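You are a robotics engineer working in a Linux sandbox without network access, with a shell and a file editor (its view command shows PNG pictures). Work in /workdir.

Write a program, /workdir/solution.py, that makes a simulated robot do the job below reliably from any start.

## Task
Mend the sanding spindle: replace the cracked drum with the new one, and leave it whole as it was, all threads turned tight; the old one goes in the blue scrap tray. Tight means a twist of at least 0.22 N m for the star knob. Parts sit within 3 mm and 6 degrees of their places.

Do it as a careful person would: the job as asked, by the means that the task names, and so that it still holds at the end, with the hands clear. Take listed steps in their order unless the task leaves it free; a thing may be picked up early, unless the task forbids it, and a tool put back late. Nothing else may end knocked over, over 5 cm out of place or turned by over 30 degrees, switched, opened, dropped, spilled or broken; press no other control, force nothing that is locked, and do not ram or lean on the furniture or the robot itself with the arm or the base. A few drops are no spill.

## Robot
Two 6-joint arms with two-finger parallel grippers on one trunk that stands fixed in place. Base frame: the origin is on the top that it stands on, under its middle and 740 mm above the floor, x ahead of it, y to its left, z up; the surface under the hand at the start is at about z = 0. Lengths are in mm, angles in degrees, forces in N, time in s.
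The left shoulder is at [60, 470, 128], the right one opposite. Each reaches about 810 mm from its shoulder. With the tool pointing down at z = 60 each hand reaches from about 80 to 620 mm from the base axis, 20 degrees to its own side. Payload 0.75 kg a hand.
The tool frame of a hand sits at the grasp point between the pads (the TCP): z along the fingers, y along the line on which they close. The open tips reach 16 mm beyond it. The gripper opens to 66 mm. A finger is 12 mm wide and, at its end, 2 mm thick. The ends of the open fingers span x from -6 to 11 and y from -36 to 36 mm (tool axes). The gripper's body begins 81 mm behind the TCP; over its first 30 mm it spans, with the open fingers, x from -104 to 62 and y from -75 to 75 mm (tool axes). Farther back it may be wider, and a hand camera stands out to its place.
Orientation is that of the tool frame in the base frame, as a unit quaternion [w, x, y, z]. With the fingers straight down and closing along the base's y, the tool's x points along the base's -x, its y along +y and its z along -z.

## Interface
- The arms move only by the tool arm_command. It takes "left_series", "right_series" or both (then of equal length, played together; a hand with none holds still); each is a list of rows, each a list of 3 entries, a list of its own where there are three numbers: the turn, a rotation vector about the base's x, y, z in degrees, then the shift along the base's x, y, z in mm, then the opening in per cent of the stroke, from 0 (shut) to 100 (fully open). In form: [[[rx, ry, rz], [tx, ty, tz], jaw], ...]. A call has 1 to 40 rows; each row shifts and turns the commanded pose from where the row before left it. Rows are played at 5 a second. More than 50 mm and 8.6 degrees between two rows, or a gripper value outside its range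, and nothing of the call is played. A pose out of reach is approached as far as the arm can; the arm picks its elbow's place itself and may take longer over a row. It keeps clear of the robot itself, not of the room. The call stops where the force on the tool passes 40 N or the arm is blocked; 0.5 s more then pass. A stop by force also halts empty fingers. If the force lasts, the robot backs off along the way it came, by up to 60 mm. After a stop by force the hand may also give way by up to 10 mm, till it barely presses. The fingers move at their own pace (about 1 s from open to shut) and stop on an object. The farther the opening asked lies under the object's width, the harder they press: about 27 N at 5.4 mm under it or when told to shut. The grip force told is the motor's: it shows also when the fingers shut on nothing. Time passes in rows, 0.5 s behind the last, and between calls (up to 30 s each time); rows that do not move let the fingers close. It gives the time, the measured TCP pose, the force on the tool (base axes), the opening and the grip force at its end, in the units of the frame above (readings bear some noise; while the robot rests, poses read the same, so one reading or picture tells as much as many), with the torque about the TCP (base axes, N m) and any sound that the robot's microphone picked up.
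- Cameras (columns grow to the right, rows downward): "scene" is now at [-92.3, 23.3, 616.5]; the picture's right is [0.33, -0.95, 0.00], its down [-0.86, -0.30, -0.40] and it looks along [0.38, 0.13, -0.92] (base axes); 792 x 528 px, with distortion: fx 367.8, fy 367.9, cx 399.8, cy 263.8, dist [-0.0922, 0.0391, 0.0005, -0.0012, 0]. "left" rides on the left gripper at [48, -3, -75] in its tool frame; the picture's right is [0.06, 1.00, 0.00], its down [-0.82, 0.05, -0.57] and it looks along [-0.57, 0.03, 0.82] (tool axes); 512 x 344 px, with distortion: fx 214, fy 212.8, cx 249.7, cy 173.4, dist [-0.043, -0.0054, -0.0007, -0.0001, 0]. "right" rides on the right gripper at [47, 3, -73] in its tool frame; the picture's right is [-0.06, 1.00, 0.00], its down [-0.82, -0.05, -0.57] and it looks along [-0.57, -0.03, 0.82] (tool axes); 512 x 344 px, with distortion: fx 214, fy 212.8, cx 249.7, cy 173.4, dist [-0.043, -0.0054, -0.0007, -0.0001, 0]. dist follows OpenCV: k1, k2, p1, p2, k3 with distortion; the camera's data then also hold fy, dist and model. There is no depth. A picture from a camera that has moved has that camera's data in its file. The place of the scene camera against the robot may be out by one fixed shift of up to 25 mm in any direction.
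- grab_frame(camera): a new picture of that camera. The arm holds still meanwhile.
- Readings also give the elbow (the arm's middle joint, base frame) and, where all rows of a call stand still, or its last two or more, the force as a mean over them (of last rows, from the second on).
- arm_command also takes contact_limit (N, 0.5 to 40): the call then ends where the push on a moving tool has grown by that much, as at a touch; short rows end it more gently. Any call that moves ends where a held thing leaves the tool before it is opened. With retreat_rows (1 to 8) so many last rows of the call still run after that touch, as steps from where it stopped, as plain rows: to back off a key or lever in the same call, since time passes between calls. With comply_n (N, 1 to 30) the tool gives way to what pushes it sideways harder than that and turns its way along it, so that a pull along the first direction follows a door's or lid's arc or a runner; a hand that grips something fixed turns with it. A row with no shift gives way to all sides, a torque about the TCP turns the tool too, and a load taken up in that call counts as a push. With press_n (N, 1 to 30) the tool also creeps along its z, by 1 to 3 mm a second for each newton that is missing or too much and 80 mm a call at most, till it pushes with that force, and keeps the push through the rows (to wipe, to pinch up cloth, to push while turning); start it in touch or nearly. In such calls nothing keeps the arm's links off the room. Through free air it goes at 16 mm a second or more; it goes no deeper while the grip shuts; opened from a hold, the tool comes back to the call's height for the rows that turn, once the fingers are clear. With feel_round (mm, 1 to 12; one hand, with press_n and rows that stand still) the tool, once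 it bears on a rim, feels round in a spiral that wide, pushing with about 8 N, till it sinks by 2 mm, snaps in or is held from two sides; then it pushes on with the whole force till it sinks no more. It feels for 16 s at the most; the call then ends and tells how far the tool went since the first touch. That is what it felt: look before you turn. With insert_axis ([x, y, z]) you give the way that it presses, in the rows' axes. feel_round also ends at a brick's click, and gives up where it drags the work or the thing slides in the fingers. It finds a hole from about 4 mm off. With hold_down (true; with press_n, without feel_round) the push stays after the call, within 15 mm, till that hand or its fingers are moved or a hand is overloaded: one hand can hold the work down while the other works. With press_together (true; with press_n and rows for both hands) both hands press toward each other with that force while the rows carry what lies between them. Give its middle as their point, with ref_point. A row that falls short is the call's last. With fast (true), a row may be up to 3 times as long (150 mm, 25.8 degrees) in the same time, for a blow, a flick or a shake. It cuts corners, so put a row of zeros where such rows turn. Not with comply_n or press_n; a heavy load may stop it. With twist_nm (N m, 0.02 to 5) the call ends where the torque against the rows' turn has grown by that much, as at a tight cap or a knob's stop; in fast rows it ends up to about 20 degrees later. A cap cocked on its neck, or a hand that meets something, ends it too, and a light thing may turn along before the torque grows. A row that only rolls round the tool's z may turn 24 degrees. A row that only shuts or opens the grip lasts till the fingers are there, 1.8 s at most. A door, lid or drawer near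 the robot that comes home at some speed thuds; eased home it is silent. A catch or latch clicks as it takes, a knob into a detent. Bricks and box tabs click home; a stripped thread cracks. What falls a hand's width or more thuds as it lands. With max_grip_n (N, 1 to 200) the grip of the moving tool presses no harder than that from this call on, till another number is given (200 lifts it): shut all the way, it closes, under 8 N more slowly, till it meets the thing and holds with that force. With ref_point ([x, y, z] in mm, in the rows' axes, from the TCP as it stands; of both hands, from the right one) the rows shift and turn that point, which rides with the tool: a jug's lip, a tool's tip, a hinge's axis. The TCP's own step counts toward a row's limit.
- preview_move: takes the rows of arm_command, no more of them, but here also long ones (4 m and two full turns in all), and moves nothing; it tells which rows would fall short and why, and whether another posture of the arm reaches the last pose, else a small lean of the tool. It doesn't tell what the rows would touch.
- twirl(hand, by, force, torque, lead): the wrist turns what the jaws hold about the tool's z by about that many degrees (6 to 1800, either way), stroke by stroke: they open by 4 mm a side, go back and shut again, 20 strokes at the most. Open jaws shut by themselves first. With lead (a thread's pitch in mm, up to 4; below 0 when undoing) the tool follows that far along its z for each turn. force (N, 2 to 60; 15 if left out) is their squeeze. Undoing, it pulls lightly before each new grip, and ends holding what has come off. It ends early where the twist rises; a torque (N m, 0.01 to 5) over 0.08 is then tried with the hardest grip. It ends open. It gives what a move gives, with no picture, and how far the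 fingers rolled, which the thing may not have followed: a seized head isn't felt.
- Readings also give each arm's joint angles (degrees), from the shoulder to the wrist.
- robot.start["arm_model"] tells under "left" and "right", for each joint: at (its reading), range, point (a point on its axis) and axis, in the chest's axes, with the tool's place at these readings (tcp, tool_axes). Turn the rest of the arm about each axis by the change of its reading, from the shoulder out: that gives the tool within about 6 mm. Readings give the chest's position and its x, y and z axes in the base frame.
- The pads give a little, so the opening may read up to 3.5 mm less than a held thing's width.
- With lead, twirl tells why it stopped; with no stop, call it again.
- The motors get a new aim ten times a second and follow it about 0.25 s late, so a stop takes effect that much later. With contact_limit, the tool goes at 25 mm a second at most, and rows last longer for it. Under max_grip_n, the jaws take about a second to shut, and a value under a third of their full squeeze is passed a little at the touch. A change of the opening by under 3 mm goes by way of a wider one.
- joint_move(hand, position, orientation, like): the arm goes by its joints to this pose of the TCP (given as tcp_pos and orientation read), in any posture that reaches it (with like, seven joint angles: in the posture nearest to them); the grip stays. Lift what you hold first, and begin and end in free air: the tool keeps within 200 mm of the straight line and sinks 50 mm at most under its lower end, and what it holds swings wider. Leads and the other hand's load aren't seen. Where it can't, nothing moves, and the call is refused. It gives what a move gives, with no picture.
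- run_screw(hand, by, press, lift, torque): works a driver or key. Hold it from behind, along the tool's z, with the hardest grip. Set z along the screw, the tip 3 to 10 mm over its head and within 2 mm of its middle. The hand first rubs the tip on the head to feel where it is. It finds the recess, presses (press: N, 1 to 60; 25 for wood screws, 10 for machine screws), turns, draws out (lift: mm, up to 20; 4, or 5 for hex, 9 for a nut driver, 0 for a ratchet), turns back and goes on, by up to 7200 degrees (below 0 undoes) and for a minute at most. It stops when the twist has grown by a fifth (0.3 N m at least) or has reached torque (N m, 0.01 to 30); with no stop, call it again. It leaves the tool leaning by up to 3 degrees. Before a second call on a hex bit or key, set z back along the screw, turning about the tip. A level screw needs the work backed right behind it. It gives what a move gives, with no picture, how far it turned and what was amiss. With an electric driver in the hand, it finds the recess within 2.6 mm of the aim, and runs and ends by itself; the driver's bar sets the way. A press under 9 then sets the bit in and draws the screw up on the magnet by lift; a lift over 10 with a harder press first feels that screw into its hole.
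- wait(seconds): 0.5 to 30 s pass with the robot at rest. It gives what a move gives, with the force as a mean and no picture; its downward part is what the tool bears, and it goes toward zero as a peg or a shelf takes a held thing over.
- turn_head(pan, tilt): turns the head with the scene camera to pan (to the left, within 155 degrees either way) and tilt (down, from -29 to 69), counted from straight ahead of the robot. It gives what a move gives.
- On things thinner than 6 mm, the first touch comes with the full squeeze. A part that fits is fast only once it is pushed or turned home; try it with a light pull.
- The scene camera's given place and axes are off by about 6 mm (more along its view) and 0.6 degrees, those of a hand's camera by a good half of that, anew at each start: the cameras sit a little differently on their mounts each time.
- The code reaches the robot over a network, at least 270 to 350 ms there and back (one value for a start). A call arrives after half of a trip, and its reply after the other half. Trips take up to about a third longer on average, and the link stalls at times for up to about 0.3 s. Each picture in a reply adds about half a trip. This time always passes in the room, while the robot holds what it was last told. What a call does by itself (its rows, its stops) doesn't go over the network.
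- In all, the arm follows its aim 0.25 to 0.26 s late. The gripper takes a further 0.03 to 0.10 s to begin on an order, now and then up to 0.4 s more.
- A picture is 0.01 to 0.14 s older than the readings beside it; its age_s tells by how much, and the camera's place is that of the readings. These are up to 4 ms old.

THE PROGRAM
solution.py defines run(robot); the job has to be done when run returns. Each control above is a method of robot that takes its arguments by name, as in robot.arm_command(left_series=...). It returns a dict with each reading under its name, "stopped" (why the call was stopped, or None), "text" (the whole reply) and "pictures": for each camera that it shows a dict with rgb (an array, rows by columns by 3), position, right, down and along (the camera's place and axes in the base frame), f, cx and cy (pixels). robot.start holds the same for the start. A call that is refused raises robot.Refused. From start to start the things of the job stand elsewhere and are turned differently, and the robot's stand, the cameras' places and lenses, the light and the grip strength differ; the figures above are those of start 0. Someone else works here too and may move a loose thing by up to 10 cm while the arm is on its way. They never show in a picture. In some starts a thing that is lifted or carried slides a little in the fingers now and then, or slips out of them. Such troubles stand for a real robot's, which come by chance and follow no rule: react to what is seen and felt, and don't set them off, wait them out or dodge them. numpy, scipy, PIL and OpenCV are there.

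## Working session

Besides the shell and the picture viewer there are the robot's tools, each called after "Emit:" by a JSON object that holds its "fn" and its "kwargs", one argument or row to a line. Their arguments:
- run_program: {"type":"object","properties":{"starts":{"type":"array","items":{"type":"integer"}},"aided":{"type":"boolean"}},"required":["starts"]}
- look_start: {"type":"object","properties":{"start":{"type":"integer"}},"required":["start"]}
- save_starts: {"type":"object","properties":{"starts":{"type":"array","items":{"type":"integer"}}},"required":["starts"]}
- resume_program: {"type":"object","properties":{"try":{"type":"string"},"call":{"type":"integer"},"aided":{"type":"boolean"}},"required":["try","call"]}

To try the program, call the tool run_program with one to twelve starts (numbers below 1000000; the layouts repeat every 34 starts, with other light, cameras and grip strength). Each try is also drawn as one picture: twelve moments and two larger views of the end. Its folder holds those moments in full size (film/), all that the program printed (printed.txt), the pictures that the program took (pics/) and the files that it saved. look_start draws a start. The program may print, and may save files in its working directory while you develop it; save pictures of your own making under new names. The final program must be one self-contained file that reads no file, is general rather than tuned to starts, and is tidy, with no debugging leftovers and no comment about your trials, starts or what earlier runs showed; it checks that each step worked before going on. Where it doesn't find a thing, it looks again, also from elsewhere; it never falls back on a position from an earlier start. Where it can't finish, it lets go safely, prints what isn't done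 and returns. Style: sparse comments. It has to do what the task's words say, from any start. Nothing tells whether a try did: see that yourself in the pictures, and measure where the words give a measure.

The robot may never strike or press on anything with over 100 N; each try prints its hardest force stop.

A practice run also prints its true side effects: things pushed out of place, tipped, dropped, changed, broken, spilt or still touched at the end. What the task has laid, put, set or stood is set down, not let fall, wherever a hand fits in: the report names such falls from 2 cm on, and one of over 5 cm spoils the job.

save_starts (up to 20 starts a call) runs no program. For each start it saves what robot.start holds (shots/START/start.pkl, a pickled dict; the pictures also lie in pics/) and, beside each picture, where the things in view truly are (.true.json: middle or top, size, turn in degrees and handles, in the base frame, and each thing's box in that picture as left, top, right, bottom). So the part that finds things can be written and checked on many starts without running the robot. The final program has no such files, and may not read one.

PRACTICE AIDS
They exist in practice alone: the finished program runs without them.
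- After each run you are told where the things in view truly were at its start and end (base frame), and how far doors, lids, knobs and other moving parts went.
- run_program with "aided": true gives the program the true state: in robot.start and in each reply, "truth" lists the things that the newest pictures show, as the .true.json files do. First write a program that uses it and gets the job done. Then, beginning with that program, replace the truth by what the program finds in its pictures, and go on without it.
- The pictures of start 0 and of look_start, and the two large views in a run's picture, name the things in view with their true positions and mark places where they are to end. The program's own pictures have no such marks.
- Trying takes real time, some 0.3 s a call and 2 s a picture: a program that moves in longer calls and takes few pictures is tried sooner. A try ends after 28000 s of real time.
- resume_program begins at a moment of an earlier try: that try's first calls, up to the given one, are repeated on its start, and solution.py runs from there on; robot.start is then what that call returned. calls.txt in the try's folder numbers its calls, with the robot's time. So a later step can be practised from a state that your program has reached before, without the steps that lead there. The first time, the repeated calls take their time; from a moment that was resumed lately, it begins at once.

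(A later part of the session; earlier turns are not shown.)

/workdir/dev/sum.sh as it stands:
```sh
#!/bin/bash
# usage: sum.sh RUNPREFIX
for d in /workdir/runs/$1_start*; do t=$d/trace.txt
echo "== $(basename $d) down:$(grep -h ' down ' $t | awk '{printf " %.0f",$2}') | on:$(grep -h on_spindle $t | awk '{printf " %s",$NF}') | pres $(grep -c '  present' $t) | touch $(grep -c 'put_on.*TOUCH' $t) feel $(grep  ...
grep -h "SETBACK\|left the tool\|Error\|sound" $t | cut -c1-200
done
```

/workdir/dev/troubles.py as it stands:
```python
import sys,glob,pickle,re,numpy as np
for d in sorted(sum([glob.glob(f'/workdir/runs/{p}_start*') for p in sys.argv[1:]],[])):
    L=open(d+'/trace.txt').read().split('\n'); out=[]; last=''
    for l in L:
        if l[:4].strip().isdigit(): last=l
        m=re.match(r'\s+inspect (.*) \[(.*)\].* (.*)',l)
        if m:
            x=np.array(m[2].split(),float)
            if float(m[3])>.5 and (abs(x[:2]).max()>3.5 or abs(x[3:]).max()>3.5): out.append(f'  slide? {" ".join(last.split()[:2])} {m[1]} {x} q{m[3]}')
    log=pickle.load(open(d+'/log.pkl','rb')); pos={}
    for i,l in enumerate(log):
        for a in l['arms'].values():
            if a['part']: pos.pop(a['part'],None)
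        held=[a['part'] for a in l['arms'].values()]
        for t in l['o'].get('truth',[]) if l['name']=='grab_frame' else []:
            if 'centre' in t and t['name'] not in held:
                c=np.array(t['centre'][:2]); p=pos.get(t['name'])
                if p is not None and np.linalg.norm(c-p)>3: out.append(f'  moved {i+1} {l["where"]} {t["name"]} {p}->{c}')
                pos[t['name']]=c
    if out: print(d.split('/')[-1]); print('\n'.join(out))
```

```bash
cd /workdir && for d in runs/018_start43 runs/019_start6[123]; do echo "== $d"; grep -B9 "SETBACK the clamp washer slipped" $d/trace.txt | grep -v "locate\|can_pass\|seconds=\|lower<" | cut -c1-170; done; python3 dev/troubles.py 019 018 | cut -c1-120 | grep -v "moved.*search\|moved.*scene" | grep -v "start4[67]" | awk '/start/{s=$0;next} /slide/{print s,$3,$4,$5,$(NF-1)}' | tr -d '[]' | awk '{a[$1]=a[$1]" | "$3" "$4" "$5}END{for(k in a)print k,substr(a[k],1,150)}' | sort
```

```text
== runs/018_start43
306 grip<close_on<pick t595 r [-109.2 -165.1   20.0    0.2    0.1   60.3] F[0.7 3.5 3.9] M[-1.8  0.2 -0.1] w44.0  
307 shift<rise<pick t597 r [-109.2 -171.4   49.2   -1.0   -0.0   60.3] F[ 0.5 -0.7 -7.4] M[ 3.3 -0.6  0.5] w44.0  
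308 fix<inspect |clamp w 68,-192,36,1,-40  fix [ 0.1  1.1 -2.3 -5.7 -8.4  0.1]
        inspect clamp washer [ 0.0  0.1 -0.0  1.0 -0.2 -2.3] 1.49 1.45 1.29 0.71
310 move<travel<present t600 r [-108.2 -166.7  185.2   -1.6   -0.1   59.4] F[0.2 8.5 3.2] M[-3.1 -0.1 -0.3] w0.0  stopped in row 8 (right hand): the held thing left the t
        SETBACK the clamp washer slipped out of the fingers
--
326 grip<close_on<pick t633 r [-100.0 -174.0   20.3    0.2    0.2   60.4] F[-0.1 -3.5  3.3] M[ 3.1  0.1 -0.2] w43.8  
327 shift<rise<pick t635 r [-100.1 -179.7   48.2   -1.4    0.3   60.4] F[-0.6 -0.2 -7.4] M[ 3.2 -1.2  0.9] w45.0  
328 fix<inspect |clamp w 78,-203,7,0,-36  fix [ 0.3  1.3 -2.3 -5.6 -8.5 -0.5]
        inspect clamp washer [  0.0  -0.1   0.0  -2.4  -0.2 -15.8] 0.58 1.10 1.06 0.52
330 move<travel<present t637 r [ -99.9 -178.6   52.4   -0.6    0.3   60.6] F[0.0 1.1 3.4] M[-2.4 -0.5  0.2] w0.0  stopped in row 1 (right hand): the held thing left the t
        SETBACK the clamp washer slipped out of the fingers
== runs/019_start61
 79 grip<close_on<take_off t164 r [  2.0   0.7 116.7   0.1  -0.3   0.0] F[-0.2  1.7  1.9] M[-1.1 -1.3  0.3] w43.2  
 80 shift<rise<take_off t166 r [  1.5   0.3 158.4  -1.8   0.4   0.1] F[-0.3  0.6 -5.3] M[ 2.7 -0.7 -0.1] w43.2  
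 81 shift<rise<take_off t167 r [  1.8   0.7 172.3  -1.8   0.4   0.1] F[ 0.3  0.9 -6.4] M[ 3.2 -0.5 -0.2] w43.2  
 82 fix<inspect |clamp w 180,-21,161,1,-89 |cracked 180,-20,60,0,-90  fix [-2.4 -5.2 -1.1 20.2 -0.6 -3.5]
        inspect clamp washer [ 0.0 -0.2  0.0  0.3 -0.1 -0.3] 1.33 1.28 1.09 0.63
 84 move<travel<set_down t171 r [ -70.4 -107.2  203.5   -0.3    0.0    6.8] F[-0.2 -6.5 -4.2] M[ 2.5 -0.2 -0.2] w0.0  heard: thud stopped in row 8 (right hand): the held 
        SETBACK the clamp washer slipped out of the fingers
== runs/019_start62
238 move<travel<pick t488 r [ -67.5 -161.5   47.2   -0.1    1.6   70.3] F[-0.1 -0.3  0.9] M[-1.9 -0.1  1.1] w65.8  
239 fix<pick  fix [ -1.9  -1.4  -1.3   3.7 -13.1  -1.0]
243 grip<close_on<pick t495 r [ -68.5 -164.0   18.8   -0.1   -0.1   71.1] F[-0.5  0.1  3.7] M[-1.2 -0.7  0.6] w43.2  
244 shift<rise<pick t496 r [ -70.6 -166.7   47.0   -1.3    0.3   70.9] F[ 0.7  1.1 -8.6] M[ 2.6  0.2 -0.4] w32.9  
        SETBACK the clamp washer slipped out of the fingers
== runs/019_start63
 80 fix<centre_over<take_off  fix [ -1.4   4.0  -1.4  -4.2 -16.2   0.6]
 81 move<centre_over<take_off t190 r [  3.0  -0.5 149.4   0.1   0.1  -0.3] F[1.3 7.6 0.6] M[-0.6  0.8 -0.3] w65.9  
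 82 fix<centre_over<take_off  fix [ -1.5   4.2  -1.4  -3.8 -16.2   0.5]
 86 grip<close_on<take_off t198 r [  2.7  -0.1 117.4   0.1  -0.3  -0.2] F[-1.0 -3.3 -0.1] M[ 1.8 -0.9  0.1] w43.2  
 87 shift<rise<take_off t200 r [  2.7  -2.2 158.3  -1.6  -0.0  -0.0] F[ 0.6 -1.1 -0.7] M[2.3 0.5 0.2] w0.0  stopped in row 5 (right hand): the held thing left the tool
        SETBACK the clamp washer slipped out of the fingers
018_start43  | clamp washer -15.8
018_start44  | new drum 1.8
018_start45  | star knob -0.6 | cracked drum -7.4 | new drum -3.2 | new drum -24.8 | new drum -12.8
018_start49  | cracked drum -6.5
018_start53  | sanding sleeve -5.5
019_start58  | clamp washer -5.6 | sanding sleeve -21.3
019_start59  | star knob -1.8 | sanding sleeve -3.9 | sanding sleeve -3.9 | clamp washer 
019_start61  | sanding sleeve -4.7
019_start62  | sanding sleeve 
019_start63  | sanding sleeve -3.7 | cracked drum -5.2
```

Emit:
{"fn": "run_program", "kwargs": {
  "starts": [55,89,80,67,66,79,86,84,81,70,88,99],
  "aided": true
}}

```text
start 55: the program ran to its end; ended at 820 s after 395 calls; force stops 0; side effects: none; picture: runs/020_start55/film.png
truly, at the start (base frame, mm): new drum middle [11.0, -93.0, 38.0], turned 139.0 degrees; sanding sleeve middle [180.0, -70.0, 61.0], turned -90.0 degrees; clamp washer middle [180.0, -70.0, 105.0], turned -90.0 degrees; star knob middle [180.0, -70.0, 123.0], turned -90.0 degrees; blue scrap tray top [120.0, 200.0, 4.0], turned -90.0 degrees; leaflet middle [379.0, -125.0, 133.0], turned -101.0 degrees; scrap tray middle [120.0, 200.0, 18.0], turned -90.0 degrees
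truly, at the end (base frame, mm): new drum middle [180.0, -70.0, 60.0], turned -141.0 degrees; sanding sleeve middle [180.0, -70.0, 61.0], turned -88.0 degrees; clamp washer middle [180.0, -70.0, 104.0], turned 52.0 degrees; star knob middle [180.0, -70.0, 123.0], turned -118.0 degrees; cracked drum middle [120.0, 203.0, 42.0], turned 175.0 degrees; blue scrap tray top [120.0, 201.0, 4.0], turned -90.0 degrees; scrap tray middle [120.0, 201.0, 18.0], turned -90.0 degrees; leaflet middle [379.0, -125.0, 133.0], turned -101.0 degrees
Setback: the new drum is no longer where it was.
Done: new drum fitted, cracked drum in the tray, star knob tightened to 0.44 N m.

start 89: the program ran to its end; ended at 748 s after 362 calls; force stops 0; side effects: none; picture: runs/020_start89/film.png
truly, at the start (base frame, mm): new drum middle [11.0, -93.0, 38.0], turned 139.0 degrees; sanding sleeve middle [180.0, -70.0, 61.0], turned -90.0 degrees; clamp washer middle [180.0, -70.0, 105.0], turned -90.0 degrees; star knob middle [180.0, -70.0, 123.0], turned -90.0 degrees; blue scrap tray top [120.0, 200.0, 4.0], turned -90.0 degrees; leaflet middle [379.0, -125.0, 133.0], turned -101.0 degrees; scrap tray middle [120.0, 200.0, 18.0], turned -90.0 degrees
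truly, at the end (base frame, mm): new drum middle [180.0, -70.0, 60.0], turned -163.0 degrees; sanding sleeve middle [180.0, -71.0, 61.0], turned -78.0 degrees; clamp washer middle [180.0, -70.0, 104.0], turned 22.0 degrees; star knob middle [180.0, -70.0, 123.0], turned -109.0 degrees; cracked drum middle [121.0, 198.0, 42.0], turned -170.0 degrees; blue scrap tray top [119.0, 200.0, 4.0], turned -90.0 degrees; scrap tray middle [119.0, 200.0, 18.0], turned -90.0 degrees; leaflet middle [379.0, -125.0, 133.0], turned -101.0 degrees
Done: new drum fitted, cracked drum in the tray, star knob tightened to 0.43 N m.

start 80: the program ran to its end; ended at 719 s after 345 calls; force stops 0; side effects: none; picture: runs/020_start80/film.png
truly, at the start (base frame, mm): new drum middle [40.0, -108.0, 38.0], turned -50.0 degrees; sanding sleeve middle [180.0, -70.0, 61.0], turned -90.0 degrees; clamp washer middle [180.0, -70.0, 105.0], turned -90.0 degrees; star knob middle [180.0, -70.0, 123.0], turned -90.0 degrees; blue scrap tray top [120.0, 200.0, 4.0], turned -90.0 degrees; leaflet middle [368.0, -71.0, 133.0], turned -96.0 degrees; scrap tray middle [120.0, 200.0, 18.0], turned -90.0 degrees
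truly, at the end (base frame, mm): new drum middle [180.0, -70.0, 60.0], turned 10.0 degrees; sanding sleeve middle [180.0, -71.0, 61.0], turned -85.0 degrees; clamp washer middle [180.0, -70.0, 104.0], turned -90.0 degrees; star knob middle [180.0, -70.0, 123.0], turned -103.0 degrees; cracked drum middle [115.0, 194.0, 42.0], turned -166.0 degrees; blue scrap tray top [120.0, 200.0, 4.0], turned -90.0 degrees; scrap tray middle [120.0, 200.0, 18.0], turned -90.0 degrees; leaflet middle [368.0, -71.0, 133.0], turned -96.0 degrees
Done: new drum fitted, cracked drum in the tray, star knob tightened to 0.45 N m.

start 67: the program ran to its end; ended at 770 s after 359 calls; force stops 0; side effects: none; picture: runs/020_start67/film.png
truly, at the start (base frame, mm): new drum middle [80.0, -89.0, 38.0], turned -32.0 degrees; sanding sleeve middle [180.0, -20.0, 61.0], turned -90.0 degrees; clamp washer middle [180.0, -20.0, 105.0], turned -90.0 degrees; star knob middle [180.0, -20.0, 123.0], turned -90.0 degrees; blue scrap tray top [120.0, 250.0, 4.0], turned -90.0 degrees; leaflet middle [381.0, -133.0, 133.0], turned -83.0 degrees; scrap tray middle [120.0, 250.0, 18.0], turned -90.0 degrees
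truly, at the end (base frame, mm): new drum middle [180.0, -20.0, 60.0], turned 18.0 degrees; sanding sleeve middle [180.0, -20.0, 61.0], turned -90.0 degrees; clamp washer middle [180.0, -20.0, 104.0], turned -89.0 degrees; star knob middle [180.0, -20.0, 123.0], turned -103.0 degrees; cracked drum middle [115.0, 247.0, 42.0], turned -102.0 degrees; blue scrap tray top [120.0, 251.0, 4.0], turned -90.0 degrees; scrap tray middle [120.0, 251.0, 18.0], turned -90.0 degrees; leaflet middle [381.0, -133.0, 133.0], turned -83.0 degrees
Done: new drum fitted, cracked drum in the tray, star knob tightened to 0.44 N m.

start 66: the program ran to its end; ended at 820 s after 374 calls; force stops 0; side effects: none; picture: runs/020_start66/film.png
truly, at the start (base frame, mm): new drum middle [70.0, -141.0, 38.0], turned -20.0 degrees; sanding sleeve middle [180.0, -70.0, 61.0], turned -90.0 degrees; clamp washer middle [180.0, -70.0, 105.0], turned -90.0 degrees; star knob middle [180.0, -70.0, 123.0], turned -90.0 degrees; blue scrap tray top [120.0, 200.0, 4.0], turned -90.0 degrees; leaflet middle [419.0, -149.0, 133.0], turned -92.0 degrees
truly, at the end (base frame, mm): new drum middle [180.0, -70.0, 60.0], turned 3.0 degrees; sanding sleeve middle [180.0, -69.0, 61.0], turned -68.0 degrees; clamp washer middle [180.0, -70.0, 104.0], turned -83.0 degrees; star knob middle [180.0, -70.0, 123.0], turned -89.0 degrees; cracked drum middle [123.0, 202.0, 42.0], turned 178.0 degrees; blue scrap tray top [120.0, 200.0, 4.0], turned -90.0 degrees; scrap tray middle [120.0, 200.0, 18.0], turned -90.0 degrees; leaflet middle [419.0, -149.0, 133.0], turned -92.0 degrees
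Done: new drum fitted, cracked drum in the tray, star knob tightened to 0.42 N m.

start 79: the program ran to its end; ended at 764 s after 360 calls; force stops 0; side effects: none; picture: runs/020_start79/film.png
truly, at the start (base frame, mm): new drum middle [279.0, -9.0, 38.0], turned 132.0 degrees; sanding sleeve middle [180.0, -20.0, 61.0], turned -90.0 degrees; clamp washer middle [180.0, -20.0, 105.0], turned -90.0 degrees; star knob middle [180.0, -20.0, 123.0], turned -90.0 degrees; blue scrap tray top [120.0, 250.0, 4.0], turned -90.0 degrees; leaflet middle [424.0, -4.0, 133.0], turned -91.0 degrees; scrap tray middle [120.0, 250.0, 18.0], turned -90.0 degrees
truly, at the end (base frame, mm): sanding sleeve middle [180.0, -20.0, 61.0], turned -157.0 degrees; clamp washer middle [180.0, -20.0, 104.0], turned -70.0 degrees; star knob middle [180.0, -20.0, 123.0], turned -101.0 degrees; cracked drum middle [118.0, 251.0, 42.0], turned -103.0 degrees; blue scrap tray top [120.0, 252.0, 4.0], turned -90.0 degrees; scrap tray middle [120.0, 252.0, 18.0], turned -90.0 degrees; leaflet middle [424.0, -4.0, 133.0], turned -91.0 degrees
Done: new drum fitted, cracked drum in the tray, star knob tightened to 0.48 N m.

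start 86: the program ran to its end; ended at 703 s after 345 calls; force stops 0; side effects: none; picture: runs/020_start86/film.png
truly, at the start (base frame, mm): new drum middle [-8.0, -305.0, 38.0], turned -179.0 degrees; sanding sleeve middle [180.0, -70.0, 61.0], turned -90.0 degrees; clamp washer middle [180.0, -70.0, 105.0], turned -90.0 degrees; star knob middle [180.0, -70.0, 123.0], turned -90.0 degrees; blue scrap tray top [120.0, 200.0, 4.0], turned -90.0 degrees; door lever middle [572.0, 712.0, 281.0], turned to -0.0 degrees (shut 0.0, open 40.0); leaflet middle [385.0, 19.0, 133.0], turned -85.0 degrees
truly, at the end (base frame, mm): sanding sleeve middle [180.0, -70.0, 61.0], turned -90.0 degrees; clamp washer middle [180.0, -70.0, 104.0], turned -90.0 degrees; star knob middle [180.0, -70.0, 123.0], turned -95.0 degrees; cracked drum middle [117.0, 199.0, 42.0], turned -161.0 degrees; blue scrap tray top [120.0, 200.0, 4.0], turned -90.0 degrees; scrap tray middle [120.0, 200.0, 18.0], turned -90.0 degrees; leaflet middle [385.0, 19.0, 133.0], turned -85.0 degrees
truly, parts that move: door lever turns from 0 (shut) to 40 (open) degrees: -0 at the start, -0 to -0 on the way, -0 at the end
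Done: new drum fitted, cracked drum in the tray, star knob tightened to 0.47 N m.

start 84: the program ran to its end; ended at 773 s after 360 calls; force stops 0; side effects: none; picture: runs/020_start84/film.png
truly, at the start (base frame, mm): new drum middle [23.0, -139.0, 38.0], turned -120.0 degrees; sanding sleeve middle [180.0, -20.0, 61.0], turned -90.0 degrees; clamp washer middle [180.0, -20.0, 105.0], turned -90.0 degrees; star knob middle [180.0, -20.0, 123.0], turned -90.0 degrees; blue scrap tray top [120.0, 250.0, 4.0], turned -90.0 degrees; leaflet middle [391.0, 88.0, 133.0], turned -89.0 degrees; scrap tray middle [120.0, 250.0, 18.0], turned -90.0 degrees
truly, at the end (base frame, mm): new drum middle [180.0, -20.0, 60.0], turned -142.0 degrees; sanding sleeve middle [180.0, -21.0, 61.0], turned -86.0 degrees; clamp washer middle [180.0, -20.0, 104.0], turned -6.0 degrees; star knob middle [180.0, -20.0, 123.0], turned -103.0 degrees; cracked drum middle [123.0, 252.0, 42.0], turned -104.0 degrees; blue scrap tray top [120.0, 251.0, 4.0], turned -90.0 degrees; scrap tray middle [120.0, 251.0, 18.0], turned -90.0 degrees; leaflet middle [391.0, 88.0, 133.0], turned -89.0 degrees
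Done: new drum fitted, cracked drum in the tray, star knob tightened to 0.58 N m.

start 81: the program ran to its end; ended at 723 s after 348 calls; force stops 0; side effects: none; picture: runs/020_start81/film.png
truly, at the start (base frame, mm): new drum middle [140.0, -350.0, 38.0], turned 51.0 degrees; sanding sleeve middle [180.0, -20.0, 61.0], turned -90.0 degrees; clamp washer middle [180.0, -20.0, 105.0], turned -90.0 degrees; star knob middle [180.0, -20.0, 123.0], turned -90.0 degrees; blue scrap tray top [120.0, 250.0, 4.0], turned -90.0 degrees; leaflet middle [353.0, -96.0, 133.0], turned -94.0 degrees; scrap tray middle [120.0, 250.0, 18.0], turned -90.0 degrees
truly, at the end (base frame, mm): sanding sleeve middle [180.0, -21.0, 61.0], turned -90.0 degrees; clamp washer middle [180.0, -20.0, 104.0], turned -101.0 degrees; star knob middle [180.0, -20.0, 123.0], turned -130.0 degrees; cracked drum middle [123.0, 252.0, 42.0], turned -101.0 degrees; blue scrap tray top [120.0, 250.0, 4.0], turned -90.0 degrees; scrap tray middle [120.0, 250.0, 18.0], turned -90.0 degrees; leaflet middle [353.0, -96.0, 133.0], turned -94.0 degrees
Done: new drum fitted, cracked drum in the tray, star knob tightened to 0.45 N m.

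start 70: the program ran to its end; ended at 768 s after 353 calls; force stops 0; side effects: none; picture: runs/020_start70/film.png
truly, at the start (base frame, mm): new drum middle [22.0, -196.0, 38.0], turned -44.0 degrees; sanding sleeve middle [180.0, -20.0, 61.0], turned -90.0 degrees; clamp washer middle [180.0, -20.0, 105.0], turned -90.0 degrees; star knob middle [180.0, -20.0, 123.0], turned -90.0 degrees; blue scrap tray top [120.0, 250.0, 4.0], turned -90.0 degrees; leaflet middle [355.0, 66.0, 133.0], turned -88.0 degrees; scrap tray middle [120.0, 250.0, 18.0], turned -90.0 degrees
truly, at the end (base frame, mm): new drum middle [180.0, -20.0, 60.0], turned -142.0 degrees; sanding sleeve middle [180.0, -21.0, 61.0], turned -58.0 degrees; clamp washer middle [180.0, -20.0, 104.0], turned -90.0 degrees; star knob middle [180.0, -20.0, 123.0], turned -120.0 degrees; cracked drum middle [120.0, 249.0, 42.0], turned -102.0 degrees; blue scrap tray top [120.0, 250.0, 4.0], turned -90.0 degrees; scrap tray middle [120.0, 250.0, 18.0], turned -90.0 degrees; leaflet middle [355.0, 66.0, 133.0], turned -88.0 degrees
Done: new drum fitted, cracked drum in the tray, star knob tightened to 0.42 N m.

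start 88: the program ran to its end; ended at 694 s after 357 calls; force stops 0; side effects: none; picture: runs/020_start88/film.png
truly, at the start (base frame, mm): new drum middle [119.0, -314.0, 38.0], turned 18.0 degrees; sanding sleeve middle [180.0, -70.0, 61.0], turned -90.0 degrees; clamp washer middle [180.0, -70.0, 105.0], turned -90.0 degrees; star knob middle [180.0, -70.0, 123.0], turned -90.0 degrees; blue scrap tray top [120.0, 200.0, 4.0], turned -90.0 degrees; leaflet middle [385.0, -121.0, 133.0], turned -89.0 degrees
truly, at the end (base frame, mm): sanding sleeve middle [180.0, -71.0, 61.0], turned -11.0 degrees; clamp washer middle [180.0, -70.0, 104.0], turned -90.0 degrees; star knob middle [180.0, -70.0, 123.0], turned 61.0 degrees; cracked drum middle [108.0, 196.0, 42.0], turned -156.0 degrees; blue scrap tray top [120.0, 200.0, 4.0], turned -90.0 degrees; scrap tray middle [120.0, 200.0, 18.0], turned -90.0 degrees; leaflet middle [385.0, -121.0, 133.0], turned -89.0 degrees
Done: new drum fitted, cracked drum in the tray, star knob tightened to 0.44 N m.

start 99: the program ran to its end; ended at 807 s after 372 calls; force stops 0; side effects: none; picture: runs/020_start99/film.png
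truly, at the start (base frame, mm): new drum middle [133.0, -268.0, 38.0], turned 76.0 degrees; sanding sleeve middle [180.0, -70.0, 61.0], turned -90.0 degrees; clamp washer middle [180.0, -70.0, 105.0], turned -90.0 degrees; star knob middle [180.0, -70.0, 123.0], turned -90.0 degrees; blue scrap tray top [120.0, 200.0, 4.0], turned -90.0 degrees; door lever middle [572.0, 711.0, 281.0], turned to -0.0 degrees (shut 0.0, open 40.0); leaflet middle [376.0, -82.0, 133.0], turned -99.0 degrees
truly, at the end (base frame, mm): sanding sleeve middle [180.0, -71.0, 61.0], turned -90.0 degrees; clamp washer middle [180.0, -70.0, 104.0], turned -20.0 degrees; star knob middle [180.0, -70.0, 123.0], turned -101.0 degrees; cracked drum middle [116.0, 192.0, 42.0], turned -149.0 degrees; blue scrap tray top [120.0, 200.0, 4.0], turned -90.0 degrees; scrap tray middle [120.0, 200.0, 18.0], turned -90.0 degrees; leaflet middle [376.0, -82.0, 133.0], turned -99.0 degrees
truly, parts that move: door lever turns from 0 (shut) to 40 (open) degrees: -0 at the start, -0 to -0 on the way, -0 at the end
Done: new drum fitted, cracked drum in the tray, star knob tightened to 0.47 N m.
```

```bash
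cd /workdir && cp -r src src_020 && ls && bash dev/sum.sh 020 | cut -c1-220 && wc -l src/*.py
```

```text
__pycache__
build.sh
dev
pics
runs
shots
solution.py
src
src_009
src_014
src_016
src_020
start0
== 020_start55 down: -0 -1 0 3 | on: 0.01 0.83 1.00 0.00 1.00 | pres 19 | touch 5 feel 0 | insp-fail 0 |  twists [16.0 44.0] 111.00   knob [ 0.3 0.2 -1.7] 0.90 111.00
        SETBACK the new drum is no longer where it was
== 020_start66 down: -0 -1 -4 -1 | on: 0.83 1.00 0.00 1.00 | pres 18 | touch 8 feel 0 | insp-fail 0 |  twists [ 8.0 42.0] 111.00   knob [-0.1 0.1 -0.8] 0.96 111.00
== 020_start67 down: 53 -0 1 2 -1 | on: 0.84 1.00 0.00 0.93 | pres 10 | touch 7 feel 1 | insp-fail 0 |  twists [18.0 40.0 44.0] 111.00   knob [-0.6 0.3 -0.8] 0.94 111.00
== 020_start70 down: -0 1 0 -1 | on: 0.84 1.00 0.01 1.00 | pres 12 | touch 5 feel 0 | insp-fail 0 |  twists [22.0 32.0 37.0 42.0] 111.00   knob [ 0.6 0.4 -1.2] 0.92 111.00
== 020_start79 down: -1 -1 1 -1 | on: 0.84 1.00 0.03 1.00 | pres 13 | touch 4 feel 0 | insp-fail 0 |  twists [23.0 34.0 39.0 48.0] 111.00   knob [ 0.1 0.4 -0.5] 1.00 111.00
== 020_start80 down: 0 -1 1 0 | on: 0.85 1.00 0.00 1.00 | pres 8 | touch 5 feel 0 | insp-fail 0 |  twists [ 8.0 45.0] 111.00   knob [-0.2 0.8 -1.2] 0.98 111.00
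== 020_start81 down: -0 1 2 -0 | on: 0.84 1.00 0.00 1.00 | pres 8 | touch 8 feel 0 | insp-fail 0 |  twists [24.0 32.0 45.0] 111.00   knob [ 0.1 0.3 -1.0] 0.90 111.00
== 020_start84 down: -0 -0 1 -1 | on: 0.84 1.00 0.01 1.00 | pres 14 | touch 7 feel 0 | insp-fail 0 |  twists [ 7.0 58.0] 111.00   knob [-0.1 0.6 -1.2] 0.92 111.00
== 020_start86 down: -1 -2 1 -1 | on: 0.85 1.00 0.00 0.94 | pres 9 | touch 6 feel 0 | insp-fail 0 |  twists [18.0 38.0 47.0] 111.00   knob [-0.3 0.7 -1.5] 0.88 111.00
== 020_start88 down: 0 -0 1 -1 | on: 0.84 1.00 0.00 0.95 | pres 10 | touch 5 feel 0 | insp-fail 0 |  twists [17.0 39.0 39.0 34.0 44.0] 111.00   knob [ 0.3 0.5 -1.8] 0.79 111.00
== 020_start89 down: -0 -1 2 3 | on: 0.84 1.00 0.00 1.00 | pres 10 | touch 7 feel 0 | insp-fail 0 |  twists [19.0 43.0] 111.00   knob [-0.1 0.2 -1.3] 0.90 111.00
== 020_start99 down: 0 -1 1 -0 | on: 0.83 1.00 0.00 1.00 | pres 19 | touch 6 feel 0 | insp-fail 0 |  twists [16.0 35.0 47.0] 111.00   knob [ 0.1 0.4 -1.1] 0.92 111.00
  449 src/a_vision.py
  224 src/b_arm.py
  626 src/c_job.py
   28 src/x_exp.py
   17 src/y_resume.py
   44 src/z_dev.py
 1388 total
```

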